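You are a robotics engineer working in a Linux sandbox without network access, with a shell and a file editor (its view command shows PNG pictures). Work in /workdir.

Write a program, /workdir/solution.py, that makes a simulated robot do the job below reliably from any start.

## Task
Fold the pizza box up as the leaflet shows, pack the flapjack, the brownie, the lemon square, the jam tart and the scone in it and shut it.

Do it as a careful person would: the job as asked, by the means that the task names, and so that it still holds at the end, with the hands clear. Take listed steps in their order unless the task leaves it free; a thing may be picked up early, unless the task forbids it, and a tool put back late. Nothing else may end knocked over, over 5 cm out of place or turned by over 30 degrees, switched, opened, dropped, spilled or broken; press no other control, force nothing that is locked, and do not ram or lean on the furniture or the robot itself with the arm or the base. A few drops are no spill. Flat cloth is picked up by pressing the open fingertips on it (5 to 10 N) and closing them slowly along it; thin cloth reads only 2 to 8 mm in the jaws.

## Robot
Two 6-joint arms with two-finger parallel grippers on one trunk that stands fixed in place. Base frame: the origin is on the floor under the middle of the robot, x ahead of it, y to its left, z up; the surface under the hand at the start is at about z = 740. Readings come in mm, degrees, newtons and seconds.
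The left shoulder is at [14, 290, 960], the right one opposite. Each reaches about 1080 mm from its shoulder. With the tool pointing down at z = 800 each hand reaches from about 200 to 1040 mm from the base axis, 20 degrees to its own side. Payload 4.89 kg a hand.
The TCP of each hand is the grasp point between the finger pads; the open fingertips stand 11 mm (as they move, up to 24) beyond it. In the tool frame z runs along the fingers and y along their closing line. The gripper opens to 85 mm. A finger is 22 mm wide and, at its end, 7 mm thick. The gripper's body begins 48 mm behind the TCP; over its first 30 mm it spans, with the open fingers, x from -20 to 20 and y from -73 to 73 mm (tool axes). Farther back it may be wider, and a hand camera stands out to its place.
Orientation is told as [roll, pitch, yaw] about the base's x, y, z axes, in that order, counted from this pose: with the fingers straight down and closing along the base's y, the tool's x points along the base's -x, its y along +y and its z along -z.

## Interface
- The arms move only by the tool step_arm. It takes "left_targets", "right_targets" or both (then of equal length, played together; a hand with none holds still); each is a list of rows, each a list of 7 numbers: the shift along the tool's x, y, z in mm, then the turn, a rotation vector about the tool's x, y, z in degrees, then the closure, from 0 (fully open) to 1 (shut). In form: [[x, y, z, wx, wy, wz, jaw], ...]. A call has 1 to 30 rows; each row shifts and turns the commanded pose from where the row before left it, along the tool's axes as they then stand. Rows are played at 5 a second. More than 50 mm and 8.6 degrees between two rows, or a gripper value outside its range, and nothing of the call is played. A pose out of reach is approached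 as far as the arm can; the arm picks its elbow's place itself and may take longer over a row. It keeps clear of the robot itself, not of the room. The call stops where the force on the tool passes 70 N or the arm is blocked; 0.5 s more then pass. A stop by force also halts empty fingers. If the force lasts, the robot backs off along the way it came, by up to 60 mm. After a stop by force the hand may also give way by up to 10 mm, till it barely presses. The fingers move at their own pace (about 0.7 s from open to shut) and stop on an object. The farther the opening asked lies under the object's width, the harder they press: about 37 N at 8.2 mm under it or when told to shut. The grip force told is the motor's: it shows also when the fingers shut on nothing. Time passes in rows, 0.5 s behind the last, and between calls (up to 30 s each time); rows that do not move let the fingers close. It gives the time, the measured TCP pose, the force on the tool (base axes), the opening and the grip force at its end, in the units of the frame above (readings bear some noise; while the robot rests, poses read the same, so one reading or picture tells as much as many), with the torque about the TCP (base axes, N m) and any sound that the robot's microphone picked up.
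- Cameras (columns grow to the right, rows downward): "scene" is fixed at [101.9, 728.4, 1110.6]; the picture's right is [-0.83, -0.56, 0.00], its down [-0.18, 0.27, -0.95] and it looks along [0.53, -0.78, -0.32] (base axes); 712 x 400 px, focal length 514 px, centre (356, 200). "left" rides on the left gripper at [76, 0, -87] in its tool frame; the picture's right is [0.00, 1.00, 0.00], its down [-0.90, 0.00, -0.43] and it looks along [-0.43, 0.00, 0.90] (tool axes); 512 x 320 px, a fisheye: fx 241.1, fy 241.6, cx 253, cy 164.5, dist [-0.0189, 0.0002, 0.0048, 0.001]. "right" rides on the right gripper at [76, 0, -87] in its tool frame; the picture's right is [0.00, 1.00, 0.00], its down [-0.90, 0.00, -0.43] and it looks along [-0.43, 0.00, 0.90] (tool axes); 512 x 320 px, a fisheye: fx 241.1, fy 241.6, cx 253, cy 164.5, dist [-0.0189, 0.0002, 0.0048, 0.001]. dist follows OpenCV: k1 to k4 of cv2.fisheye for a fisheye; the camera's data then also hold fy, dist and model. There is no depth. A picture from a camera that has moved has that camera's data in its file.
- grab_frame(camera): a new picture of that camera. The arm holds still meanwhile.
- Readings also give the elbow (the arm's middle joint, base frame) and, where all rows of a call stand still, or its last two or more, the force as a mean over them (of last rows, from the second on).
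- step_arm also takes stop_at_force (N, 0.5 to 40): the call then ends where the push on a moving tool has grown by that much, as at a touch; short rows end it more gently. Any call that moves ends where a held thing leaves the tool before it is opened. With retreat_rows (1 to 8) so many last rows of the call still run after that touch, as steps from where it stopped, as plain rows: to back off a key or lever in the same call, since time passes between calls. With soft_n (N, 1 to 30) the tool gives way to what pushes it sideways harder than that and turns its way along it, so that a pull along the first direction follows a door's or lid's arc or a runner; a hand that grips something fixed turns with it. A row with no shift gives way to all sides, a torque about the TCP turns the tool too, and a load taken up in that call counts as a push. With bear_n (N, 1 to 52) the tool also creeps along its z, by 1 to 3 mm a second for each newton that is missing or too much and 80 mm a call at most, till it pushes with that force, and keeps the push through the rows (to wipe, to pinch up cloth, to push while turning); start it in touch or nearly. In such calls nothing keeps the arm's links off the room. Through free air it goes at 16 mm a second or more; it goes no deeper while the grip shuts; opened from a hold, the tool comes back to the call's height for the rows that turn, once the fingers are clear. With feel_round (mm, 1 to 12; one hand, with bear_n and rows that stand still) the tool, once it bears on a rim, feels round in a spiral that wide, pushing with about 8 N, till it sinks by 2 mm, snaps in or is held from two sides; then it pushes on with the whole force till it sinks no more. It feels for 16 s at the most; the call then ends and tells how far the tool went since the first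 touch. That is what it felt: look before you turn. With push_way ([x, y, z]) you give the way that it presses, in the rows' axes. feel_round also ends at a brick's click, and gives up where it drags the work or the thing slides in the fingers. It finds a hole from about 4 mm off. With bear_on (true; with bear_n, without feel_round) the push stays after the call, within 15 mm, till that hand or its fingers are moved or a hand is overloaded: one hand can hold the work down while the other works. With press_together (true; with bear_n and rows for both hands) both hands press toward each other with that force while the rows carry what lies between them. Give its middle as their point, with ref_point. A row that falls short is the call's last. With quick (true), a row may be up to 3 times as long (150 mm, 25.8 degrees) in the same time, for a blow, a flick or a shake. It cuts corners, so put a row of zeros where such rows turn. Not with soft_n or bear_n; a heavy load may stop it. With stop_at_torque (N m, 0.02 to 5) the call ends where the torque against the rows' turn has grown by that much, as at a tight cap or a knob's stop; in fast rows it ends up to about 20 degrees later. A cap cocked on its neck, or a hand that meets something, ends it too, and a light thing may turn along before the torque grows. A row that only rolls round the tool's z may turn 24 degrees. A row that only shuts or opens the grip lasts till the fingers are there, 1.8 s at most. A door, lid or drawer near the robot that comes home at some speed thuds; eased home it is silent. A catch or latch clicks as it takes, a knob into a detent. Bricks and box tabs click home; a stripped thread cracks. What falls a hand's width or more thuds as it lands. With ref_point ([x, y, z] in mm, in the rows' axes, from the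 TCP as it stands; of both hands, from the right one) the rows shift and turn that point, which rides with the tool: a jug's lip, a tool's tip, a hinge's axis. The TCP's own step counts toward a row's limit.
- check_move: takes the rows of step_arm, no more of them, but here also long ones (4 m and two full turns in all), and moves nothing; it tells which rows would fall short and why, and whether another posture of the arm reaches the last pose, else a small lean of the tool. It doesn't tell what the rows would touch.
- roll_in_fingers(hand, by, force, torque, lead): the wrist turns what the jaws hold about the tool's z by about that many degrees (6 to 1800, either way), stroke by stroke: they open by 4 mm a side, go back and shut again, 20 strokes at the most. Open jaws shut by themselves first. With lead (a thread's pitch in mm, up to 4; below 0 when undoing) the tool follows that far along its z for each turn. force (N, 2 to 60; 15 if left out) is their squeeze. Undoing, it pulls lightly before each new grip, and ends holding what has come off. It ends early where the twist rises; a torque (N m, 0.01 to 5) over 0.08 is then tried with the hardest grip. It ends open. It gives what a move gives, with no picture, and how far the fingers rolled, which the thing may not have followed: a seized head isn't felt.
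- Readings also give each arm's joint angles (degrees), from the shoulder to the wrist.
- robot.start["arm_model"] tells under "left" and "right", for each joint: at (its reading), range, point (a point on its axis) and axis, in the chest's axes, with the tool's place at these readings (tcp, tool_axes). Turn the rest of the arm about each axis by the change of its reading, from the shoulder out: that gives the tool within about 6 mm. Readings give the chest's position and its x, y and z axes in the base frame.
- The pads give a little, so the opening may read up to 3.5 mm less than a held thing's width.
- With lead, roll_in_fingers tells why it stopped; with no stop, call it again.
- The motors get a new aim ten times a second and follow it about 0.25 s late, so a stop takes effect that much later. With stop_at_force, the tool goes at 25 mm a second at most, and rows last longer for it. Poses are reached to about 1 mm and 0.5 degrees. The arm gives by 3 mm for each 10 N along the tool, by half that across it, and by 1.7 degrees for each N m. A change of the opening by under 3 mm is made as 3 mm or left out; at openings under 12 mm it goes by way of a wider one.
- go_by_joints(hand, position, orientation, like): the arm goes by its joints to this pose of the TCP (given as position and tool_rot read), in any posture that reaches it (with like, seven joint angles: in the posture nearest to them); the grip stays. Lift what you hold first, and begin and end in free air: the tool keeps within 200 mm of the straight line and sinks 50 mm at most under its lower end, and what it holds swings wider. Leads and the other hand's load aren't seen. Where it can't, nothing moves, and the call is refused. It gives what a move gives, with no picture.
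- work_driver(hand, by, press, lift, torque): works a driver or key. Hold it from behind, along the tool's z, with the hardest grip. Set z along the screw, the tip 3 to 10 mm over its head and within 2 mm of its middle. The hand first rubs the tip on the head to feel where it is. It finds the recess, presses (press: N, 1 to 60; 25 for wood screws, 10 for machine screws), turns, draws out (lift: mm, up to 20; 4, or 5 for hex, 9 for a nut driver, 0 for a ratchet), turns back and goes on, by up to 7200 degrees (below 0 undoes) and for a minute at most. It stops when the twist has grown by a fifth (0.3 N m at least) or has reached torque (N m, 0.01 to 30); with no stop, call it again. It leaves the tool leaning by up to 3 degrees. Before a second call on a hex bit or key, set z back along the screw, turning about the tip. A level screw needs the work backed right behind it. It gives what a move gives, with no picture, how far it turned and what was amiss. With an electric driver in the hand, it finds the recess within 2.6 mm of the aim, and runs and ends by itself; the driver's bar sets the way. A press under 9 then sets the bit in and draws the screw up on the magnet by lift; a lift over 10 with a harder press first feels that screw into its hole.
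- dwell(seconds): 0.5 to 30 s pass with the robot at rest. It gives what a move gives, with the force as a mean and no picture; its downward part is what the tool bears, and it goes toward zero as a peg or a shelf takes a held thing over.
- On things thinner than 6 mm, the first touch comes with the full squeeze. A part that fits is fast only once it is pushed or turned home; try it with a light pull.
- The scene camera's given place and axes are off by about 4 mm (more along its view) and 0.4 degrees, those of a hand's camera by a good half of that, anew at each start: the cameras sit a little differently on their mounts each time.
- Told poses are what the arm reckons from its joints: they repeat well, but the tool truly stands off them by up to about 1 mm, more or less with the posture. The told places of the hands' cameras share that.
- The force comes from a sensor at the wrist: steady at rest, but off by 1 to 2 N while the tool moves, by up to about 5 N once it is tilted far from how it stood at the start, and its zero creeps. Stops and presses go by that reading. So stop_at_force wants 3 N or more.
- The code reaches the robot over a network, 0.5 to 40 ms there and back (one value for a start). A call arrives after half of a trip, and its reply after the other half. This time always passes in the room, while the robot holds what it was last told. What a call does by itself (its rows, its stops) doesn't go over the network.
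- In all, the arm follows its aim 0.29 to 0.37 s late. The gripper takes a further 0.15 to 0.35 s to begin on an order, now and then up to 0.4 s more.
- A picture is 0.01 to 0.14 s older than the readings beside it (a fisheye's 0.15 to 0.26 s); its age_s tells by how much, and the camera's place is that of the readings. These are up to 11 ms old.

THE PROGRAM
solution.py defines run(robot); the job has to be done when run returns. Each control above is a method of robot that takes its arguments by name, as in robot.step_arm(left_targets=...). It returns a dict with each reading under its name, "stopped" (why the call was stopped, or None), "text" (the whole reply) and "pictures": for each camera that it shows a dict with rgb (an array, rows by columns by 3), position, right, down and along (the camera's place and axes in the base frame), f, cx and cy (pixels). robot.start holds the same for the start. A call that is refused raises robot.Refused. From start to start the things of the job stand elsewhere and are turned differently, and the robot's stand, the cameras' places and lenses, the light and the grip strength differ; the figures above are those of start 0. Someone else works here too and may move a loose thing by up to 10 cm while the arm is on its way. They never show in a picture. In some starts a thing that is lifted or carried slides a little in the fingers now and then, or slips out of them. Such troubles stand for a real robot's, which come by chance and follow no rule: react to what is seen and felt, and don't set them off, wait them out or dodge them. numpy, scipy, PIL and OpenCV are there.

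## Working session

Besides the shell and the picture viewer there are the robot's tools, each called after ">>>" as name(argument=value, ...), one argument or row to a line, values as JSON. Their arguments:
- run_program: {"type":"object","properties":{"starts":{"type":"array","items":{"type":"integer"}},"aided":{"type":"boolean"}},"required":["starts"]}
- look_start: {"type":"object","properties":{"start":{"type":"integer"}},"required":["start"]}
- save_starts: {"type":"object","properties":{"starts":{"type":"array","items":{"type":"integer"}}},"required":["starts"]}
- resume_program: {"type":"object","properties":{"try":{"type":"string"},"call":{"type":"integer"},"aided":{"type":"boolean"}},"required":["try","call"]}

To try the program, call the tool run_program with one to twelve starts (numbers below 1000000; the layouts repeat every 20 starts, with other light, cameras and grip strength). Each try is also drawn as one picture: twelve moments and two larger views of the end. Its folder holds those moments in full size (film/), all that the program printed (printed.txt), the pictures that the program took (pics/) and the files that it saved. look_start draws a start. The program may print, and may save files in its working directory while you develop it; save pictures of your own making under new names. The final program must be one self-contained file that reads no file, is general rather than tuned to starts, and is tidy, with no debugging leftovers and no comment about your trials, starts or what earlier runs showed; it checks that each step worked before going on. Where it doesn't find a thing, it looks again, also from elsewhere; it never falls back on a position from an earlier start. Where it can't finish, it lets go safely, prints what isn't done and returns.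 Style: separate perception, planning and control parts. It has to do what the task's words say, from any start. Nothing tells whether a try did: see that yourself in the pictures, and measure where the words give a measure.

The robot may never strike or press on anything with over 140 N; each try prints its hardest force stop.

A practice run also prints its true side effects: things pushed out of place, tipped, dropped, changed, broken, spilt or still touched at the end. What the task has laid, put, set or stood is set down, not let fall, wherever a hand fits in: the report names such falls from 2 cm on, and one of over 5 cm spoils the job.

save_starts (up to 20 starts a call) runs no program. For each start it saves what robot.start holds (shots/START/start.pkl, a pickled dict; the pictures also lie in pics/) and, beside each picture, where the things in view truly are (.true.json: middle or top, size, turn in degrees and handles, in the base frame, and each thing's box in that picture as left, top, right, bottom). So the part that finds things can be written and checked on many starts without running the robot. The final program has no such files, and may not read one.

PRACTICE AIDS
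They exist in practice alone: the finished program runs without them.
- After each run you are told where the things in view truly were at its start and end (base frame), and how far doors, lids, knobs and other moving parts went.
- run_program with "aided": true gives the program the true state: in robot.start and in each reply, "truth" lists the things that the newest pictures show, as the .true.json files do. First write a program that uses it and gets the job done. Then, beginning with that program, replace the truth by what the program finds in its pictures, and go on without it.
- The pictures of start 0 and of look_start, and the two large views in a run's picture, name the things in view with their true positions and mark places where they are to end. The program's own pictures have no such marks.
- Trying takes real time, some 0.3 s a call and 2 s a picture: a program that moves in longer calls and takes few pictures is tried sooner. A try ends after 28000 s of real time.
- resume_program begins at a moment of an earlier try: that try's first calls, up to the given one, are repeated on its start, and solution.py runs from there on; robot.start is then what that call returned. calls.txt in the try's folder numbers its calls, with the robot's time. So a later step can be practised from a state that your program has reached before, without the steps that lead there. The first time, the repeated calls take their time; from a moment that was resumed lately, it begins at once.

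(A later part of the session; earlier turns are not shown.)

```bash
cd /workdir; cat src/6_job.py
```

```text
class Job:
    """The steps of the job. Each tells whether it is seen or felt to have worked."""

    def __init__(self, robot):
        self.rig = Rig(robot)
        self.eyes = Eyes(self.rig)
        self.blank = None       # the box as it was first found
        self.cakes = {}         # where each cake that is still to be packed was last seen
        self.packed = set()
        self.carrying = None    # the transfer under way, while the fingers are shut on a cake

    @property
    def box(self):
        return self.eyes.box

    def go(self, hand, *path, **options):
        return self.rig.go(hand, *self.box.path(path), **options)

    def travel(self, goals, height=95.0):
        self.rig.travel({hand: self.box.pose(goal) for hand, goal in goals.items()}, height)

    def run(self):
        steps = [
            ("find the blank", self.find_blank),
            *[(f"fold the {fold.crease} up", partial(self.fold_panel, fold)) for fold in SIDES],
            *[(f"turn the {ear.crease} in", partial(self.turn_ear, ear)) for ear in FRONT_EARS],
            ("crease the inner wall", partial(self.fold_panel, INNER_WALL)),
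            ("lift the front wall", self.lift_front_wall),
            ("roll the front wall over and latch it", self.latch_front_wall),
            *[(f"turn the {ear.crease} in", partial(self.turn_ear, ear)) for ear in BACK_EARS],
            *[(f"crease the {fold.crease}", partial(self.fold_panel, fold)) for fold in WINGS],
            ("make room for a finger before the flap", self.free_flap),
            ("crease the flap", partial(self.fold_panel, FLAP)),
            ("raise the back wall", self.raise_back_wall),
            ("push the box to where both hands can work on it", self.push_box),
            ("bend the lid over", self.bend_lid),
            *[(f"pack the {cake.name}", partial(self.pack, cake)) for cake in CAKES],
            ("see that all cakes lie in the box", self.check_packing),
            ("tuck the wings in", self.tuck_wings),
            ("press the lid shut", self.shut_lid),
        ]
        for index, (name, step) in enumerate(steps):
            if not self.achieve(name, step):
                self.let_go()
                print("Not done:", "; ".join(name for name, _ in steps[index:]))
                return
        print("The box is folded, packed and shut.")

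    def achieve(self, name, step):
        for _ in range(4):
            try:
                if step():
                    return True
                print(f"Could not {name} at this go.")
            except Trouble as trouble:
                print(f"Could not {name} at this go: {trouble}.")
                self.let_go()
        return False

    def let_go(self):
        """Sets down what is held, frees the fingers and lifts both hands clear."""
        try:
            self.set_down()
            for hand in HANDS:
                self.rig.resync(hand)
                aim = self.rig.aim[hand]
                if aim.gap < 30 and self.rig.pose(hand).gap > 1.5:
                    self.rig.go(hand, *[aim.opened(40)] * 3)
                self.rig.rise(hand, max(20.0, TABLE + 130 - aim.tip[2]))
        except Trouble as trouble:
            print(f"Could not let go cleanly: {trouble}.")

    # ---- finding the blank -----------------------------------------------------------

    def find_blank(self):
        rig, eyes = self.rig, self.eyes
        if not eyes.discover(eyes.views()):
            rig.travel({hand: at_tip([480, y, TABLE + 330], facing(0, 15), OPEN)
                        for hand, y in zip(HANDS, (250, -150))}, 300)
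            if not eyes.discover(eyes.views()):
                return False
        rounds = []
        for poses in CALIBRATION_POSES:
            rig.move({hand: [self.box.pose(pose)] for hand, pose in poses.items()})
            rounds.append(eyes.views())
        found = eyes.calibrate(rounds)
        self.blank = self.box
        return found

    # ---- folding ---------------------------------------------------------------------

    def take_positions(self, hand, pose, pin, pin_axes=None, newtons=40):
        """Brings a hand over its work and pins the card with the other, after a fresh look."""
        holder = other(hand)
        spot = at_tip([*pin, CARD], AWAY[holder] if pin_axes is None else pin_axes)
        if np.linalg.norm(self.box.pose(spot).tip - self.rig.pose(holder).tip) > 6:
            for _ in range(3):
                before = self.box
                self.travel({hand: pose.shifted(y=100 if hand == "left" else -100)}, 80)
                self.travel({holder: spot.shifted(z=45)}, 80)
                if np.linalg.norm(self.eyes.look().origin - before.origin) < 12:
                    break
            self.rig.hold_down(holder, self.box.pose(spot), newtons)
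        self.travel({hand: pose}, 80)
        self.eyes.look()

    def fold_panel(self, fold):
        crease = fold.crease
        self.take_positions(fold.hand, fold.finger(fold.width + 6, 80), fold.pin)
        for hold in (fold.hold, 2 * fold.hold):
            if self.box[crease] >= fold.rest - 2.5 - 6 * (fold is INNER_WALL):
                break
            angle = self.box[crease]
            if angle < 36:          # From above, lower angles look too much like flat to be relied on.
                self.pry(fold)
                angle = PRIED
                self.eyes.assume({crease: angle}, 6.0)
                self.eyes.look()
            self.swing(fold, angle, hold)
            if fold in SIDES:       # On the way over, its ears meet the floor and bend outward.
                self.eyes.assume({name: -11 for name in CREASES if PANELS[name].parent == crease}, 4.0)
            self.eyes.look({crease: fold.rest})
        return self.box[crease] >= fold.least

    def pry(self, fold):
        """Lifts a flat panel by friction: a fingertip presses on its edge and arcs upward."""
        hand, edge, push, stiffness = fold.hand, fold.width, 19.0, 2.2
        peak = 60 if fold is INNER_WALL else 40
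        if fold is INNER_WALL:      # Its crease lies just beyond another that yields with it.
            edge -= 1.5
        self.go(hand, fold.finger(edge + 6, 80), fold.finger(edge + 4, 20), *[fold.finger(edge + 4, 5)] * 3)
        unloaded, radius = self.rig.force(hand), edge - push / stiffness
        way = [(edge + 4, 1), (edge + 3, -2), (edge, -2), (edge - 3, -2), (radius, -2), (radius, -2),
               (radius, 1), (radius, 4), (radius, 4), (radius, 4)]
        self.go(hand, *[fold.finger(out, up) for out, up in way])
        felt = (self.rig.force(hand) - unloaded) @ self.box.axes @ fold.out
        radius -= np.clip((push - felt) / stiffness, -3, 4)
        top = edge * sind(peak)
        self.go(hand, *fold.arc(radius, 5, 20), *fold.arc(radius, 20, peak),
                fold.finger(edge * cosd(peak) + 4, top), fold.finger(edge + 3, top - 6), fold.finger(edge + 5, 8))

    def swing(self, fold, angle, hold):
        """Takes a lifted panel well past its place, so that it springs back to it."""
        there, back = inner_wall_swing(angle) if fold is INNER_WALL else fold.swing(angle, fold.peak)
        beside = fold.finger(fold.width * cosd(angle) + 6, max(1, fold.width * sind(angle) - 10))
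        if angle > 30:
            self.go(fold.hand, beside.shifted(z=45))
        self.go(fold.hand, beside, there[0], *there, *[there[-1]] * 2)
        if hold:
            self.rig.wait(hold)
        self.go(fold.hand, *back, back[-1].shifted(z=55))

    def turn_ear(self, ear):
        for there, back in ear.sweeps():
            if all(in_reach(self.rig.bases[ear.hand], pose) for pose in self.box.path(there)):
                break
        above = there[0].shifted(z=60)
        if ear.end == "front":
            self.take_positions(ear.hand, above, (0, -15))
        else:
            self.take_positions(ear.hand, above, *FLOOR_PIN)
        self.go(ear.hand, there[0].shifted(z=25), there[0])
        self.go(ear.hand, *there[1:], *[there[-1]] * 5, step=10)
        if ear.end == "back":       # Short of square, it would overhang the back wall and lock it.
            self.rig.wait(7)
        self.go(ear.hand, *back, back[-1].shifted(z=70))
        side = f"{ear.side} side"
        return self.eyes.look({ear.crease: 90, side: self.box[side]})[ear.crease] > (84 if ear.end == "back" else 70)

    def lift_front_wall(self):
        """Lifts the front wall by its inner wall, far enough for a finger to get under it."""
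        curl = self.box["inner wall"]
        self.take_positions("left", on_inner_wall(0, curl, 30, 40), INNER_WALL.pin)
        self.go("left", on_inner_wall(0, curl, 30), *[on_inner_wall(0, curl, 0)] * 3)
        if self.rig.pose("left").gap < 1.5:
            self.go("left", *[on_inner_wall(0, curl, 30)] * 3, on_inner_wall(0, curl, 30, 40))
            self.eyes.look({"inner wall": curl})
            return False
        self.go("left", *[on_inner_wall(wall, curl - wall / 5, 0) for wall in range(8, 57, 8)],
                on_inner_wall(40, curl - 4, 0), on_inner_wall(26, curl - 2, 0),
                *[on_inner_wall(26, curl - 2, 40)] * 3, on_inner_wall(26, curl - 2, 40, 45))
        return self.eyes.look({"front wall": 24, "inner wall": curl})["front wall"] > 15

    def latch_front_wall(self):
        """Raises the front wall, rolls the inner wall over the ears and clicks its tabs home."""
        rig = self.rig
        self.take_positions("left", FRONT_WALL_RAISE[0], INNER_WALL.pin)
        self.go("left", *FRONT_WALL_RAISE)
        self.go("left", *FRONT_WALL_ROLL, step=4, spin=5)
        self.go("left", *[astride_front_wall(z, 5) for z in (24, 24, 24, 20, 20, 16, 16, 13, 13)])
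        wall_y = self.box.local(rig.pose("left").tip)[1]
        rig.rise("right", 70)
        self.go("right", over_tab(-20, 110), over_tab(wall_y - 3, 75))
        latched = any(self.press_tabs(wall_y + shift) for shift in (-2, -5, 0))
        self.go("right", over_tab(-20, 110))
        if not latched:
            pin = at_tip([*INNER_WALL.pin, CARD], AWAY["right"])
            self.travel({"right": pin.shifted(z=45)})
            rig.hold_down("right", self.box.pose(pin), 40)
            self.go("left", *FRONT_WALL_ROLL[::-1], *FRONT_WALL_RAISE[-3::-1])
            self.eyes.assume({"front wall": 52, "wall top": 33, "inner wall": 86}, 8.0)
            return False
        self.go("left", *[astride_front_wall(13, 45)] * 3, astride_front_wall(95, 45))
        self.eyes.assume({"front wall": 90, "wall top": 85, "inner wall": 95, "far side": 89, "near side": 89,
                          "far front ear": 90, "near front ear": 90}, 0.7)
        return True

    def press_tabs(self, y):
        """Presses on the rolled wall, harder and harder. Tells whether its tabs clicked."""
        rig = self.rig
        self.go("right", over_tab(y, 66), over_tab(y, 58), step=5)
        rig.heard = ""
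        for z in range(50, 10, -3):
            self.go("right", over_tab(y, z), over_tab(y, z), step=3)
            slid_off = rig.pose("right").tip[2] < TABLE + 38
            if rig.heard.count("click") >= 2 or slid_off or np.linalg.norm(rig.force("right")) > 56:
                break
        self.go("right", over_tab(y, 70))
        return "click" in rig.heard

    def free_flap(self):
        """Feels for the table beyond the flap's edge. Where the tray lies there, the box moves off."""
        above, over, down = (FLAP.finger(FLAP.width + 11, up) for up in (80, 30, 0.5))
        for _ in range(2):
            self.take_positions(FLAP.hand, above, FLAP.pin)
            self.go(FLAP.hand, over)
            touched = self.go(FLAP.hand, down, step=2.5, stop_at_force=5)
            self.go(FLAP.hand, above)
            if not touched:
                return True
            self.slide_box(28)
        return False

    def slide_box(self, shift):
        """Slides the box along its y axis by its front wall."""
        side, way = -np.sign(shift), abs(shift)
        self.travel({"left": at_front(side, 19, 70)})
        self.eyes.look()
        self.go("left", at_front(side, 11, 18))
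        self.go("left", at_front(side, -way, 18), step=10)
        self.go("left", at_front(side, 17 - way, 18), at_front(side, 37 - way, 130))
        self.eyes.box = self.box.but(dict(zip("xy", self.box.point([0, shift, 0]))))
        self.eyes.look()

    def raise_back_wall(self):
        """Lifts the lid by its flap, gets a finger behind it and stands it up with the back wall.

        The floor is pinned: if the box tipped, the lid's crease would yield instead of the wall's.
        """
        if self.box["y"] > self.blank["y"] + 20:
            self.travel({"right": CLEAR_OF_FLAP})
            self.slide_box(self.blank["y"] - self.box["y"])
        self.take_positions("right", CLEAR_OF_FLAP, *LID_PIN)
        if self.lid_angle() < 11:
            for lift in lid_lifts(self.box["flap"]):
                if self.rig.reaches("right", self.box.path(lift[::3])):
                    break
            self.go("right", *lift)
            self.eyes.look({"back wall": 14, "lid": 3})
            if self.lid_angle() < 9:
                return False
        self.push_lid(20, 4)
        self.eyes.look({"back wall": 43, "lid": 5})
        return self.lid_angle() > 35

    def bend_lid(self):
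        """Bends the lid well over the back wall, with the other hand out of its way on the front wall."""
        self.travel({"left": ON_FRONT_WALL.shifted(z=47)})
        self.eyes.look()
        self.rig.hold_down("left", self.box.pose(ON_FRONT_WALL), 30)
        self.push_lid(57, 8)
        self.rig.rise("left", 40)
        self.travel({"left": at_tip([20, 200, 200], facing(0, 15), OPEN), "right": LOOKOUTS[0][1]}, 150)
        box = self.eyes.look({"back wall": 45, "lid": 28, "far wing": 39, "near wing": 39})
        return box["back wall"] > 33 and box["lid"] > 20

    def lid_angle(self):
        return self.box["back wall"] + self.box["lid"]

    def push_lid(self, bend, seconds):
        there, back = lid_push(self.lid_angle(), bend)
        self.go("right", *there, there[-1])
        self.rig.wait(seconds)
        self.go("right", *back)

    def push_box(self):
        if box_shift(self.box, self.blank):
            self.park("right")
            self.slide_box(box_shift(self.box, self.blank))
        return not box_shift(self.box, self.blank)

    # ---- packing ---------------------------------------------------------------------

    def survey(self, wanted):
        """Looks from one place after another, noting the cakes that show. Tells whether this one did."""
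        glimpses = {cake: [] for cake in CAKES if cake not in self.packed}
        for hand, lookout in LOOKOUTS:
            lookout = self.blank.pose(lookout)
            if not in_reach(self.rig.bases[hand], lookout.shifted(x=15)):
                continue
            self.park(other(hand))
            self.rig.travel({hand: lookout}, OVER_LID)
            view = self.eyes.views(hand)[0].above_fingers()
            for cake, earlier in glimpses.items():
                seen = can_show(view, cake) and find_cake(view, cake, lookout.tip, 240)
                if seen:
                    if any(np.linalg.norm(seen.place - old.place) < 7 for old in earlier):
                        self.cakes[cake] = seen
                    earlier.append(seen)
            if wanted in self.cakes:
                return True
        return False

    def locate(self, cake):
        if cake not in self.cakes and not self.survey(cake):
            raise Trouble(f"the {cake.name} is not to be seen")
        return self.cakes[cake]

    def park(self, hand):
        pose = within_reach(self.rig.bases[hand], self.blank.pose(PARKED[hand]))
        if np.linalg.norm(self.rig.aim[hand].tip - pose.tip) > 20:
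            self.rig.travel({hand: pose}, OVER_LID)

    def choose_transfer(self, cake):
        neighbours = [(each, seen) for each, seen in self.cakes.items() if each is not cake]
        for transfer in plan_transfers(self.box, self.rig.bases, cake, self.cakes[cake], neighbours)[:12]:
            self.park(other(transfer.hand))
            if self.rig.reaches(transfer.hand, [transfer.pick(130, OPEN), transfer.pick(0, OPEN),
                                                *transfer.carry(self.box, OPEN), transfer.put(0, OPEN)]):
                return transfer
        del self.cakes[cake]
        raise Trouble(f"the {cake.name} is out of reach")

    def hover_over(self, cake):
        """Brings a hand close over a cake, looking again as it comes. Gives the plan for taking it."""
        doubted = False
        for _ in range(5):
            before = self.locate(cake)
            transfer = self.choose_transfer(cake)
            hand, above = transfer.hand, transfer.pick(55, transfer.wide)
            crosses_lid = (self.box.local(self.rig.aim[hand].tip)[1] > -280) != (self.box.local(above.tip)[1] > -90)
            self.rig.travel({hand: above}, OVER_LID if crosses_lid else 95.0)
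            view, = self.eyes.views(hand)
            if not can_show(view, cake):
                return transfer
            seen = find_cake(view, cake, before.place, 20) or find_again(view, cake, before)
            if seen is None:
                self.cakes.clear()
                continue
            self.cakes[cake] = seen
            twist = wrap(seen.yaw - before.yaw, cake.symmetry)
            if abs(twist) < 12:
                transfer = replace(transfer, source=seen.place, source_yaw=transfer.source_yaw + twist)
                self.rig.go(hand, transfer.pick(24, transfer.wide))
                if doubted or find_again(*self.eyes.views(hand), cake, seen):
                    return transfer
                doubted = True
        raise Trouble(f"the {cake.name} is not where it seemed to be")

    def holds_cake(self):
        transfer = self.carrying
        if self.rig.grip(transfer.hand) > 0.6:
            return True
        view, = self.eyes.views(transfer.hand)
        tip = self.rig.pose(transfer.hand).tip
        return find_cake(view, transfer.cake, tip, 14, tip[2] - GRIP_DEPTH - 2) is not None

    def set_down(self):
        """Ends a transfer that went wrong: a cake still in the fingers goes back where it was."""
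        transfer = self.carrying
        if transfer is None:
            return
        hand = transfer.hand
        if self.holds_cake():
            gap = self.rig.aim[hand].gap
            self.rig.travel({hand: transfer.pick(25, gap)}, OVER_LID)
            self.rig.go(hand, transfer.pick(0, gap), step=8)
        self.carrying = None
        self.cakes.pop(transfer.cake, None)
        self.rig.go(hand, *[self.rig.aim[hand].opened(transfer.wide)] * 3)

    def pack(self, cake):
        if not in_slot(self.box, cake, self.locate(cake)):
            self.pick_up(self.hover_over(cake))
            seen = self.put_in()
            if seen and not is_packed(self.box, seen):
                self.cakes[cake] = seen
                return False
        del self.cakes[cake]
        self.packed.add(cake)
        return True

    def pick_up(self, transfer):
        """Shuts the fingers on a cake by small steps, so as not to crush it, and lifts it a little."""
        rig, hand, cake = self.rig, transfer.hand, transfer.cake
        rig.go(hand, transfer.pick(24, transfer.wide))
        if rig.go(hand, transfer.pick(0, transfer.wide), step=2, stop_at_force=3.5):
            del self.cakes[cake]
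            raise Trouble(f"the fingers met something beside the {cake.name}")
        self.carrying = transfer
        for tight in (transfer.grip, transfer.grip - 1):
            for gap in (tight + 7, tight + 3.5, tight):
                rig.go(hand, transfer.pick(0, gap))
            if rig.grip(hand) > 0.9 or rig.pose(hand).gap < transfer.grip - 0.3:
                break
        rig.go(hand, transfer.pick(14, tight), step=4, still_holds=self.holds_cake)

    def put_in(self):
        """Takes the lifted cake to its slot without a halt. Gives where it is then seen to lie."""
        rig, before = self.rig, self.box
        transfer = self.carrying.following(before, self.eyes.look())
        hand, tight, loose = transfer.hand, rig.aim[transfer.hand].gap, transfer.span + 6
        if not self.holds_cake():
            raise Trouble(f"the {transfer.cake.name} did not come along")
        descent = [transfer.put(lift, tight) for lift in (24, 14, 8, 3, 0, -1.5, -1.5)]
        rig.go(hand, *transfer.carry(self.box, tight), *descent, still_holds=self.holds_cake)
        self.carrying = None
        rig.go(hand, *[transfer.put(-1.5, loose)] * 3, transfer.put(20, loose), transfer.put(70, loose))
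        return find_cake(*self.eyes.views(hand), transfer.cake, transfer.target, 25)

    def check_packing(self):
        """Looks into the box. A cake that doesn't show there is looked for all round it."""
        for hand in HANDS:
            self.park(hand)
        self.eyes.look()
        self.travel({"left": at_tip([10, 20, 130], facing(0, 15), OPEN)})
        view, = self.eyes.views("left")
        sightings = {cake: find_cake(view, cake, self.box.origin, 70) for cake in CAKES if can_show(view, cake)}
        strays = []
        for cake, seen in sightings.items():
            if not (seen and is_packed(self.box, seen)):
                self.packed.discard(cake)
                if self.survey(cake) and not is_packed(self.box, self.cakes[cake]):
                    strays.append(cake)
                    self.pack(cake)
        return not strays

    # ---- shutting --------------------------------------------------------------------

    def follow_lid(self, states, **options):
        """Moves both hands through states of the lid, given as arguments of `at_wings`."""
        poses = [at_wings(*state) for state in states]
        self.rig.move({hand: [self.box.pose(pose[hand]) for pose in poses] for hand in HANDS}, **options)

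    def tuck_wings(self):
        if sum(self.look_at_lid()) < 135:
            self.lower_lid()
        self.travel(CLEAR_OF_BOX)
        self.eyes.assume({"far wing": 87, "near wing": 87}, 3.0)
        self.eyes.look({"back wall": 90, "lid": 72})
        return self.lid_angle() > 145

    def look_at_lid(self):
        """Measures the lid's creases afresh. Gives the angles of the back wall and of the lid."""
        box = self.eyes.look({name: self.box[name] for name in ("back wall", "lid", "far wing", "near wing")})
        return box["back wall"], box["lid"]

    def lower_lid(self):
        """Squeezes both wings in and brings the lid down by them, till they hold in the box."""
        rig = self.rig
        beside = at_wings(self.box["back wall"], self.box["lid"], 135, 8)
        self.travel({"right": beside["right"].shifted(y=-60, z=85).opened(0)}, 240)
        self.travel({hand: pose.shifted(z=60) for hand, pose in beside.items()}, 210)
        wall, lid = self.look_at_lid()
        self.follow_lid([(wall, lid, 130, 8)])
        self.follow_lid([(wall, lid, x, np.interp(x, [82, 108], [22, 8])) for x in (102, 90, 77, 77)], step=7)
        first, second = lid_descent(wall, lid)
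        self.follow_lid([(*state, 77) for state in first], step=9)
        self.eyes.assume({"far wing": 99, "near wing": 99}, 4.0)
        self.eyes.look({"back wall": first[-1][0] - 3, "lid": first[-1][1] - 3})
        self.follow_lid([(*state, 77) for state in second], step=9)
        self.follow_lid([(*second[-1], x) for x in (77, 84, 100, 104)])
        rig.move({hand: [rig.aim[hand].shifted(z=70)] for hand in HANDS})

    def shut_lid(self):
        rig, upright = self.rig, facing(0)
        now = self.lid_angle() - 90.5
        self.travel({"left": on_top(now, upright).shifted(z=12)})
        if self.go("left", on_top(now, upright), on_top(91, upright), step=2.5, stop_at_force=11):
            if self.box.local(rig.pose("left").tip)[2] > 58:
                self.guide_flap()
                return False
        self.travel(CLEAR_OF_BOX)
        rig.wait(3)
        box = self.eyes.look({"back wall": 90, "lid": 90, "far wing": 88, "near wing": 88})
        return self.lid_angle() > 175 and min(box["far wing"], box["near wing"]) > 60

    def guide_flap(self):
        """The flap has landed on the front wall: one hand nudges it in as the other presses."""
        self.travel({"left": at_flap(115, 90), "right": on_top(72, AWAY["right"]).shifted(z=20)})
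        self.go("right", on_top(75, AWAY["right"]), step=6)
        self.go("left", at_flap(92, 68), at_flap(80, 65), at_flap(78, 65), step=6)
        self.go("right", on_top(81, AWAY["right"]), step=3, stop_at_force=11)
        self.go("left", at_flap(100, 75))
        self.travel(CLEAR_OF_BOX)
        self.eyes.look({"back wall": 90, "lid": 81})


def run(robot):
    Job(robot).run()
```

```bash
cd /workdir; cat src/4_plan.py src/5_rig.py
```

```text
# ======================================================================================
# Planning: tool poses, in the box's frame unless said otherwise
# ======================================================================================

AWAY = {"left": facing(0, 0, 35), "right": facing(0, 0, -40)}   # leaning clear of the other hand
PARKED = {"left": at_tip([20, 290, 230], facing(0, 15), OPEN),
          "right": at_tip([30, -640, 230], facing(0, 15), OPEN)}
CLEAR_OF_BOX = {"left": at_tip([30, 150, 170], facing(0, 15)), "right": at_tip([30, -230, 170], facing(0, 15))}
CALIBRATION_POSES = [
    {"left": at_tip([10, 70, 240], facing(0, 15), OPEN), "right": at_tip([10, -250, 240], facing(0, 15), OPEN)},
    {"left": at_tip([20, 40, 150], facing(-80), OPEN), "right": at_tip([20, -230, 150], facing(80), OPEN)},
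    {"left": at_tip([20, 130, 200], facing(70, 0, -10), OPEN), "right": at_tip([20, -300, 200], facing(-70, 0, 10), OPEN)},
]


def other(hand):
    return HANDS[hand == "left"]


def within_reach(base, pose):
    """A pose in the room, moved toward or away from an arm's base as far as its reach asks."""
    x, y, z = pose.place - 242 * pose.axes[:, 2] - base
    farthest = np.hypot(np.sqrt(max(0.0, 817 ** 2 - z ** 2)) + 100, 133) - 14
    change = np.clip(np.hypot(x, y), 292, farthest) / np.hypot(x, y) - 1
    return pose.shifted(x * change, y * change)


def in_reach(base, pose):
    return np.allclose(within_reach(base, pose).place, pose.place)


# ---- panels that lie flat ------------------------------------------------------------

@dataclass(frozen=True)
class Fold:
    """How one open finger folds a panel up from flat while the other hand pins the card."""
    crease: str
    width: float        # from the crease to the panel's edge
    hand: str
    yaw: float
    start: float        # where along the crease the finger takes the edge ...
    end: float          # ... and where it goes from there, clear of the pinning hand
    pin: tuple
    peak: float         # the card springs back, so the finger goes this far ...
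    hold: float         # ... and stays for so many seconds
    rest: float         # the angle that this should leave
    least: float        # the angle that will do

    @property
    def out(self):
        return PANELS[self.crease].out

    def finger(self, out, up, along=None):
        """Pose with the outer fingertip so far out from the crease and up from the table."""
        along = self.start if along is None else along
        point = (PANELS[self.crease].hinge + out) * self.out + up * Z + along * np.abs(np.cross(self.out, Z))
        return at_tip(point, facing(self.yaw, *(4 * self.out[:2])), OPEN, self.out)

    def arc(self, radius, first, last):
        """Up round the crease, pressing on the panel's edge."""
        return [self.finger(radius * cosd(a), radius * sind(a)) for a in np.arange(first, last + 1, 5)]

    def swing(self, first, peak):
        """Under the lifted panel's edge and over with it. Gives the way there and the way back."""
        radius, there, back = 0.72 * self.width, [], []
        for angle in np.linspace(first, peak, int((peak - first) / 8) + 2):
            if angle < 90:
                out = self.width * cosd(angle) - np.interp(angle, [12, 45, 70], [6, 4, 0])
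                up = np.clip(self.width * sind(angle) - 9, 1, radius)
            else:
                out, up = radius * cosd(angle), max(3, radius * sind(angle) + CARD / 2 * (1 - cosd(angle)))
            along = np.interp(angle, [55, 100], [self.start, self.end])
            there.append(self.finger(out + CARD / 2 * sind(angle), up, along))
            if angle > min(self.rest - 14, peak - 1):
                back.insert(0, there[-1])
        return there, back[1::2] + back[-1:]


PRIED = 12.0    # about where a panel stays once it has been pried off the table
SIDES = [Fold("far side", 48.5, "left", -90, 0, 45, (-30, -15), 157, 14, 84, 79),
         Fold("near side", 48.5, "right", 90, 0, -45, (25, 15), 157, 14, 84, 79)]
INNER_WALL = Fold("inner wall", 47.5, "left", 0, 0, 0, (0, -15), 165, 1, 83, 70)
# The wings are creased only half way: pressing outward on the sides, they keep the lid shut.
WINGS = [Fold("near wing", 41.5, "right", 90, -215, -262, (38, -200), 95, 0, 45, 36),
         Fold("far wing", 41.5, "right", 90, -215, -262, (-38, -200), 95, 0, 45, 36)]
FLAP = Fold("flap", 41.5, "right", 0, 10, -48, (10, -200), 180, 6, 102, 99)


# ---- ears ----------------------------------------------------------------------------

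@dataclass(frozen=True)
class Ear:
    """How the closed fingers sweep an ear of a standing side round into the box.

    They lean back and push low. A push at the top would tip the side and jam the ear.
    """
    side: str
    end: str
    hand: str

    @property
    def crease(self):
        return f"{self.side} {self.end} ear"

    def fingers(self, way, lean, swivel):
        """Poses from how far the tips are in from the side and out from the ear's crease."""
        panel, across = PANELS[self.crease], PANELS[f"{self.side} side"].out
        axes = turn(z=swivel * across[0] * panel.out[1]) @ facing(0, 0, lean * panel.out[1])
        return [at_tip((87.5 - inward) * across + (panel.hinge + outward) * panel.out + 14 * Z, axes)
                for inward, outward in way]

    def sweeps(self):
        """Ways there and back, the best first. Near its base an arm has to lean more."""
        there = [(-32, 40), (-10, 42), (10, 40), (26, 31), (38, 14), (41, -4), (36, -18), (28, -25), (22.5, -26)]
        back = [(38, -14), (43, 2), (44, 16)]
        for leans in ((30, 0), (40, 0), (42, 10), (45, 20), (45, 28)):
            yield self.fingers(there, *leans), self.fingers(back, *leans)


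FLOOR_PIN = (0, 15), facing(0, 0, 19), 25   # place, axes and force of the left hand within the walls
FRONT_EARS = [Ear("far", "front", "left"), Ear("near", "front", "left")]
BACK_EARS = [Ear("far", "back", "right"), Ear("near", "back", "right")]


# ---- the front wall ------------------------------------------------------------------

ROLL_X = -22.0      # where along the front wall the left hand works, leaving room for the right


def inner_wall_swing(first):
    """Over with the inner wall. The creases before it yield too, so the arc starts low."""
    way = [(50, 4), (40, 5), (34, 14), (27, 22), (18, 28), (8, 32)]
    way += [(33 * cosd(a), 33 * sind(a) + 4) for a in range(90, 171, 10)] + [(-33, 7)]
    there = [INNER_WALL.finger(out, up) for out, up in way]
    return there[0 if first < 30 else 3:], there[-3:5:-2] + [INNER_WALL.finger(16, 32)]


def on_inner_wall(wall, curl, gap, back=0.0):
    """Fingers astride the inner wall's edge, with it and the front wall at these angles."""
    y = 91.5 + 54.5 * cosd(wall) + (27 + back) * cosd(wall + curl)
    z = CARD / 2 + 54.5 * sind(wall) + (27 + back) * sind(wall + curl)
    return at_tip([0, y, z], facing(0, 0, 90 - wall - curl), gap)


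def behind_front_wall(way):
    """Poses from the outer fingertip's y and z, the hand's lean and its opening."""
    return [at_tip([ROLL_X, y, z], facing(0, 0, lean), gap, Y) for y, z, lean, gap in way]


FRONT_WALL_RAISE = behind_front_wall([
    (165, 95, 10, OPEN), (165, 40, 30, OPEN), (150, 8, 30, OPEN), (130, 9, 30, OPEN), (122, 18, 30, OPEN),
    (114, 27, 33, OPEN), (104, 34, 36, OPEN), (94, 38, 40, OPEN), (94, 38, 40, 46), (94, 38, 40, 46)])
FRONT_WALL_ROLL = behind_front_wall([
    (94, 38, 30, 46), (94, 38, 20, 42), (94, 38, 10, 38), (95, 38, 0, 34), (101, 35, 0, 34),
    (102, 31, 0, 34), (102, 28, 0, 28), (100, 24, 0, 22), (97, 24, 0, 16), (94, 24, 0, 10)])


def astride_front_wall(z, gap):
    return at_tip([ROLL_X, 86, z], facing(0), gap)


def over_tab(y, z):
    """The long way of the closed fingertips lies across the wall, so they cannot slip off it."""
    return at_tip([52, y, z], facing(-90, 12, -40))


# ---- the lid -------------------------------------------------------------------------

def backward(angle):
    """Direction of a panel of the lid's chain that has come up by this angle."""
    return np.array([0.0, -cosd(angle), sind(angle)])


BACK_HINGE = np.array([0.0, -91.5, CARD / 2])
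CLEAR_OF_FLAP = at_tip([0, -350, 90], facing(0), 40)
LID_PIN = (0, 5), facing(90, 0, 38), 25     # as FLOOR_PIN, but leaning out of the right wrist's way
ON_FRONT_WALL = at_tip([0, 81, 53], facing(0, 0, 40))


def on_lid(wall, lid, along, inward):
    """The point so far along the lid from its crease and so far off it toward the inside."""
    return BACK_HINGE + 48.5 * backward(wall) + along * backward(wall + lid) + inward * backward(wall + lid + 90)


def on_flap(angle, flap, tilt, gap, back=0.0):
    """Fingers astride the flap, with the lid lifted by this angle. The tilt spares the arm's reach."""
    turned = 1.1 * angle + flap
    point = BACK_HINGE + (221.5 - min(angle, 20) / 13) * backward(angle) + (12 + back) * backward(turned)
    lean = turned - 90 + np.interp(angle, [0, 15, 30], [0, -1, -5])
    return at_tip(point, facing(0, 0, lean) @ turn(y=-tilt), gap)


def lid_lifts(flap):
    """Ways to lift the flat lid by its flap so that it stays ajar, the best first."""
    for peak, tilt in ((50, 0), (50, 15), (50, 30), (45, 15)):
        at = partial(on_flap, flap=flap, tilt=tilt)
        yield [at(0, gap=40, back=70), at(0, gap=40, back=30), at(0, gap=40), *[at(0, gap=0)] * 3,
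               *[at(angle, gap=0) for angle in (*range(5, peak, 5), *[peak] * 18, *np.linspace(peak - 6, 15, 6))],
               *[at(15, gap=40)] * 3, at(15, gap=40, back=60)]


def lid_push(ajar, bend):
    """Behind the lid, up with it and the back wall, then over with the lid alone. There and back."""
    first = np.clip(ajar - 10, 1.3, 30)
    under = BACK_HINGE + [0, -250, 203 * sind(first)]
    up = [BACK_HINGE + 203 * backward(angle) for angle in (first, *range(14, 95, 8)) if angle >= first]
    over = [on_lid(90, lid, 152, -8) for lid in (15, 25, 35, 43, 50) if lid < bend] + [on_lid(90, bend, 152, -8)]
    there = [[0, under[1], 150], under, *up, *over]
    back = [*over[-3::-2], *up[-1:-8:-2], [0, -300, 190]]
    return ([at_tip(point, AWAY["right"]) for point in way] for way in (there, back))


def box_shift(box, blank):
    """The slide that takes the box from the left arm's base, so that both hands fit beside it.

    It stays within the room that the blank's lid has left.
    """
    shift = max(200.0, blank["y"] - 100) - box["y"]
    return shift if box["y"] > 265 and shift < -25 else 0.0


def at_front(side, clear, z):
    """Open fingers side by side, so far clear of the front wall's outside (+1) or inside (-1)."""
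    return at_tip([0, 88 + side * (16 + clear), z], facing(-90, 0, 8 * side), OPEN)


def at_wings(wall, lid, half_width, inward=22.0):
    """Poses of both hands, closed, one outside each wing."""
    poses = {}
    for hand, sign, leans in (("left", 1, [10, 35, 35, 0]), ("right", -1, [5, 18, 10, -20])):
        axes = facing(0, sign * np.interp(half_width, [78, 95], [15, 7]),
                      np.interp(wall + lid, [73, 98, 120, 165], leans))
        poses[hand] = at_tip(on_lid(wall, lid, 122, inward) + sign * (half_width * X - 11 * axes[:, 0]), axes)
    return poses


def lid_descent(wall, lid):
    """Angles of back wall and lid on the way down. The lid leads, or the box would slide."""
    way = [(wall + 2, lid + 10), (max(50, wall + 3), max(48, lid + 11))]
    way += [(max(w, wall + 3), max(l, lid + 11)) for w, l in ((60, 50), (73, 52), (83, 55), (90, 60))]
    return way[:4], way[4:] + [(92, 69), (92, 77)]


def on_top(lid, axes):
    return at_tip(on_lid(90.5, lid, 135, -CARD / 2), axes)


def at_flap(y, z):
    return at_tip([0, y, z], facing(0, 0, 55))


# ---- the cakes -----------------------------------------------------------------------

# Each cake's place in the box, and the yaw of the hand that leaves its fingers room there.
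SLOTS = {
    "flapjack": ((0, -3), 90),
    "brownie": ((47, 29), 0),
    "lemon square": ((-47, 29), 0),
    "jam tart": ((47, -35), 0),
    "scone": ((-47, -35), 0),
}
# Places to look for cakes from, in pairs: what two views agree on lies at a cake's height.
LOOKOUTS = [(hand, at_tip([x, y, z] - aside * axes[:, 1], axes, OPEN)) for hand, x, y, z, axes in (
    ("right", 70, -510, 230, facing(0, 15)),
    ("right", 210, -520, 230, facing(0, 15)),
    ("right", -50, -510, 230, facing(0, 15)),
    ("right", -130, -150, 260, facing(0, 15)),
    ("left", 70, -330, 290, facing(-90, 0, 25)),
    ("right", 300, -540, 230, facing(0, 15)),
    ("right", 60, -270, 280, facing(0, 15)),
    ("left", 60, 90, 280, facing(0, 15))) for aside in (0, 90)]
GRIP_DEPTH = 3.5    # the fingertips stay this far above a held cake's foot
LOW = 35.0          # how far a cake is lifted to clear the others ...
OVER_WALL = 62.0    # ... and to clear the box's walls
OVER_LID = 265.0    # height of the fingertips as a hand crosses the raised lid


def is_packed(box, seen):
    x, y, _ = box.local(seen.place)
    return abs(x) < 55 and -56 < y < 53


def in_slot(box, cake, seen):
    return is_packed(box, seen) and np.linalg.norm(box.local(seen.place)[:2] - SLOTS[cake.name][0]) < 20


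@dataclass(frozen=True, eq=False)
class Transfer:
    """How a cake is taken to its slot. Poses are in the room's frame."""
    cake: Cake
    hand: str
    source: np.ndarray
    source_yaw: float
    target: np.ndarray
    target_yaw: float
    tilt: float         # about the closing line, so the cake stays level
    span: float         # the cake's size between the fingers
    play: float = 6.5   # how far each finger stays off it on the way down

    @property
    def grip(self):
        """The opening that holds the cake and leaves no dent."""
        return self.span - 0.07 * self.cake.width

    @property
    def wide(self):
        return self.span + 2 * self.play

    def pose(self, place, yaw, lift, gap):
        axes = turn(z=yaw) @ facing(0, self.tilt)
        tip = [*place[:2], CAKE_FOOT + GRIP_DEPTH + 11 * abs(sind(self.tilt)) + lift]
        return at_tip(tip, axes, self.span).opened(gap)

    def pick(self, lift, gap):
        return self.pose(self.source, self.source_yaw, lift, gap)

    def put(self, lift, gap):
        return self.pose(self.target, self.target_yaw, lift, gap)

    def following(self, before, now):
        """The same transfer into a box that has moved."""
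        return replace(self, target=now.point(before.local(self.target)),
                       target_yaw=self.target_yaw + now["yaw"] - before["yaw"])

    def carry(self, box, gap):
        """From just above the cake to just above its slot.

        A cake could slip out, so it goes low over the table, round the lid and in over the near side.
        """
        (x0, y0, _), (x1, y1, _) = box.local(self.source), box.local(self.target)
        if y0 < -200:
            way = [(-172, -280, LOW), (-172, -140, LOW), (-172, -90, OVER_WALL), (-120, -40, OVER_WALL)]
        else:
            way = [(x0, y0, OVER_WALL), (x0, max(y0, -40), OVER_WALL)]
        way += [(x1, y1, lift) for lift in (OVER_WALL, OVER_WALL - 6, LOW)]
        upright = replace(self, tilt=0)
        return [self.pick(LOW, gap), *[upright.pose(box.point([x, y, 0]), box["yaw"], lift, gap) for x, y, lift in way],
                self.put(LOW, gap)]


def hand_room(transfer, points):
    """The least gap between these points and the opened hand on its way down to the cake."""
    x, y, z = ((points - transfer.pick(0, transfer.wide).tip) @ turn(z=transfer.source_yaw)).T
    half_x = np.interp(z, [30, 70, 85], [12, 20, 100]) + z * abs(sind(transfer.tilt))
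    half_y = np.interp(z, [30, 50, 90], [13, 25, 39]) + transfer.wide / 2
    return np.maximum(np.abs(x) - half_x, np.abs(y) - half_y).min(initial=np.inf, where=z > 3)


def grips(cake, seen):
    """The hand's yaws for taking a cake, and for each whether it is held by its longer size."""
    for angle in range(0, 360, 15 if cake.round else 90):
        yaw = wrap(seen.yaw + 90 + angle)
        if abs(yaw) <= 125:
            yield yaw, angle % cake.symmetry != 0


def plan_transfers(box, bases, cake, seen, neighbours):
    """The ways to take a cake to its slot that are within reach, the best first."""
    slot, slot_yaw = SLOTS[cake.name]
    target = box.point([*slot, 0])
    card = np.concatenate(faces_of(box, FINE_RIMS))
    obstacles = np.vstack([card, *[at.place + each.rim()[0] @ turn(z=at.yaw).T for each, at in neighbours]])
    ranked = []
    for hand, tilt, (source_yaw, lengthwise), half_turn in product(
            HANDS, (0, 10, -10, 18, -18, 25), grips(cake, seen), (0, 180)):
        yaw = (slot_yaw + 90 * lengthwise + half_turn + 90) % 360 - 90
        yaw *= 1 if hand == "right" else -1
        transfer = Transfer(cake, hand, seen.place, source_yaw, target, box["yaw"] + yaw, tilt,
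                            cake.length if lengthwise else cake.width)
        leans_to_lid = tilt * sind(yaw) < -11
        leans_to_wall = tilt * cosd(yaw) * np.sign(slot[0]) > 11
        poses = [transfer.pick(0, OPEN), *transfer.carry(box, OPEN), transfer.put(0, OPEN)]
        if leans_to_lid or leans_to_wall or hand_room(transfer, card) < 0:
            continue
        if all(in_reach(bases[hand], pose) for pose in poses):
            cramped = max(0.0, 4 - hand_room(transfer, obstacles))
            cost = (200 * (hand == "left") + 25 * cramped + 60 * lengthwise + 4 * abs(tilt)
                    + 0.3 * abs(source_yaw) + 0.3 * abs(transfer.target_yaw - source_yaw))
            ranked.append((cost, replace(transfer, play=transfer.play - np.clip(cramped - 1.5, 0, 2.5))))
    return [transfer for _, transfer in sorted(ranked, key=lambda entry: entry[0])]

# ======================================================================================
# Control
# ======================================================================================

class Rig:
    """Moves the hands along poses in the room, and reads what they feel."""

    WRIST_MIDDLE = {"left": -20.0, "right": 20.0}   # the yaw about which each wrist turns freely

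    def __init__(self, robot):
        self.robot, self.reading, self.heard = robot, robot.start, ""
        self.aim = {hand: self.pose(hand) for hand in HANDS}
        chest = np.array(robot.start["chest position"])
        self.bases = {hand: chest + robot.start["arm_model"][hand]["point"][0] for hand in HANDS}

    def pose(self, hand):
        axes = Rotation.from_euler("xyz", self.reading[f"{hand}_tool_rot"], degrees=True).as_matrix() @ DOWN
        return Pose(np.array(self.reading[f"{hand}_position"], float), axes,
                    min(OPEN, self.reading[f"{hand}_finger_gap"]))

    def force(self, hand):
        return np.array(self.reading.get(f"{hand}_mean force") or self.reading[f"{hand}_ft_force"], float)

    def grip(self, hand):
        return self.reading[f"{hand}_grip_force"]

    def wait(self, seconds):
        self.reading = self.robot.dwell(seconds=max(0.5, seconds))

    def pictures(self, names):
        """Pictures are a little older than their cameras' places, so the arms settle first."""
        self.wait(0.5)
        return {name: self.robot.grab_frame(camera=name)["pictures"][name] for name in names}

    def subdivide(self, hand, path, step, spin):
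        """The path cut into rows of at most `step` mm and `spin` degrees."""
        def angles_of(pose):
            yaw, *lean = attitude(pose.axes)
            return np.array([self.WRIST_MIDDLE[hand] + wrap(yaw - self.WRIST_MIDDLE[hand]), *lean])

        poses = []
        for start, end in zip([self.aim[hand], *path], path):
            shift, first = end.place - start.place, angles_of(start)
            change = angles_of(end) - first
            count = int(np.ceil(max(1, np.linalg.norm(shift) / step - 1e-6,
                                    (abs(change[0]) + np.hypot(*change[1:])) / spin)))
            poses += [Pose(start.place + shift * share, facing(*(first + change * share)), end.gap)
                      for share in np.arange(1, count + 1) / count]
        return poses

    def rows(self, hand, poses):
        return [[*map(float, start.axes.T @ (end.place - start.place)),
                 *map(float, Rotation.from_matrix(start.axes.T @ end.axes).as_rotvec(degrees=True)),
                 float(np.clip(1 - end.gap / OPEN, 0, 1))]
                for start, end in zip([self.aim[hand], *poses], poses)]

    def resync(self, hand):
        """Takes the measured pose for the commanded one. They agree while nothing pushes the hand."""
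        self.aim[hand] = self.pose(hand).opened(self.aim[hand].gap)

    def move(self, paths, step=48.0, spin=8.4, still_holds=None, **options):
        """Plays a path for each hand. Tells whether it ended at a touch (with stop_at_force).

        A stop for a slip in the fingers is passed over unless `still_holds` says no.
        """
        slips = 0
        while any(paths.values()):
            paths = {hand: self.subdivide(hand, path, step, spin) for hand, path in paths.items()}
            length = max(map(len, paths.values()))
            paths = {hand: path + path[-1:] * (length - len(path)) for hand, path in paths.items()}
            played = min(length, 30)
            try:
                self.reading = self.robot.step_arm(
                    **{f"{hand}_targets": self.rows(hand, path[:played]) for hand, path in paths.items()}, **options)
            except self.robot.Refused as refusal:
                raise Trouble(f"a move was refused: {refusal}") from refusal
            text = self.reading["text"]
            self.heard += " ".join(re.findall(r"heard:.*", text))
            row = re.search(r"stopped in row (\d+)", text)
            played = min(played, int(row[1])) if row else played
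            self.aim.update({hand: path[played - 1] for hand, path in paths.items()})
            if self.reading["stopped"] or "out of reach" in text:
                for hand in paths:
                    self.resync(hand)
                if "left the tool" not in text:
                    if "stop_at_force" in options and "out of reach" not in text:
                        return True
                    raise Trouble(self.reading["stopped"] or "a pose is out of reach")
                slips, played = slips + 1, played - 1
                if slips > 6 or (still_holds and not still_holds()):
                    raise Trouble("what was held has slipped out")
            paths = {hand: path[played:] for hand, path in paths.items()}
        return False

    def go(self, hand, *path, **options):
        return self.move({hand: path}, **options)

    def travel(self, goals, height=95.0):
        """Takes hands to their goals with the fingertips at least this high over the table."""
        def raised(hand, pose):
            lift = TABLE + height - pose.tip[2]
            return within_reach(self.bases[hand], pose.shifted(z=lift)) if lift > 1 else pose

        paths = {}
        for hand, goal in goals.items():
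            self.resync(hand)
            way = [self.aim[hand], raised(hand, self.aim[hand]), raised(hand, goal), goal]
            paths[hand] = [end for start, end in zip(way, way[1:])
                           if np.linalg.norm(end.place - start.place) > 1 or end is goal]
        self.move(paths)
        for hand in goals:
            self.resync(hand)

    def hold_down(self, hand, pose, newtons):
        """Sets the fingertips down gently at a pose and keeps them pressing there."""
        self.go(hand, *[pose.shifted(z=z) for z in (25, 12, 6, 2, -2, -6)])
        aim = self.aim[hand]
        self.go(hand, *[aim] * 5, bear_n=newtons, bear_on=True, push_way=[float(v) for v in aim.axes.T @ -Z])
        self.resync(hand)

    def rise(self, hand, by):
        self.resync(hand)
        self.go(hand, self.aim[hand].shifted(z=by))
        self.resync(hand)

    def reaches(self, hand, path):
        """Asks the robot whether it can take a hand through these poses, with a little to spare."""
        outward = [pose.place[:2] - self.bases[hand][:2] for pose in path]
        farther = [pose.shifted(*(8 * way / np.linalg.norm(way))) for pose, way in zip(path, outward)]
        poses = self.subdivide(hand, farther, 400.0, 90.0)
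        try:
            return "short" not in self.robot.check_move(**{f"{hand}_targets": self.rows(hand, poses)})["text"]
        except self.robot.Refused:
            return False
```

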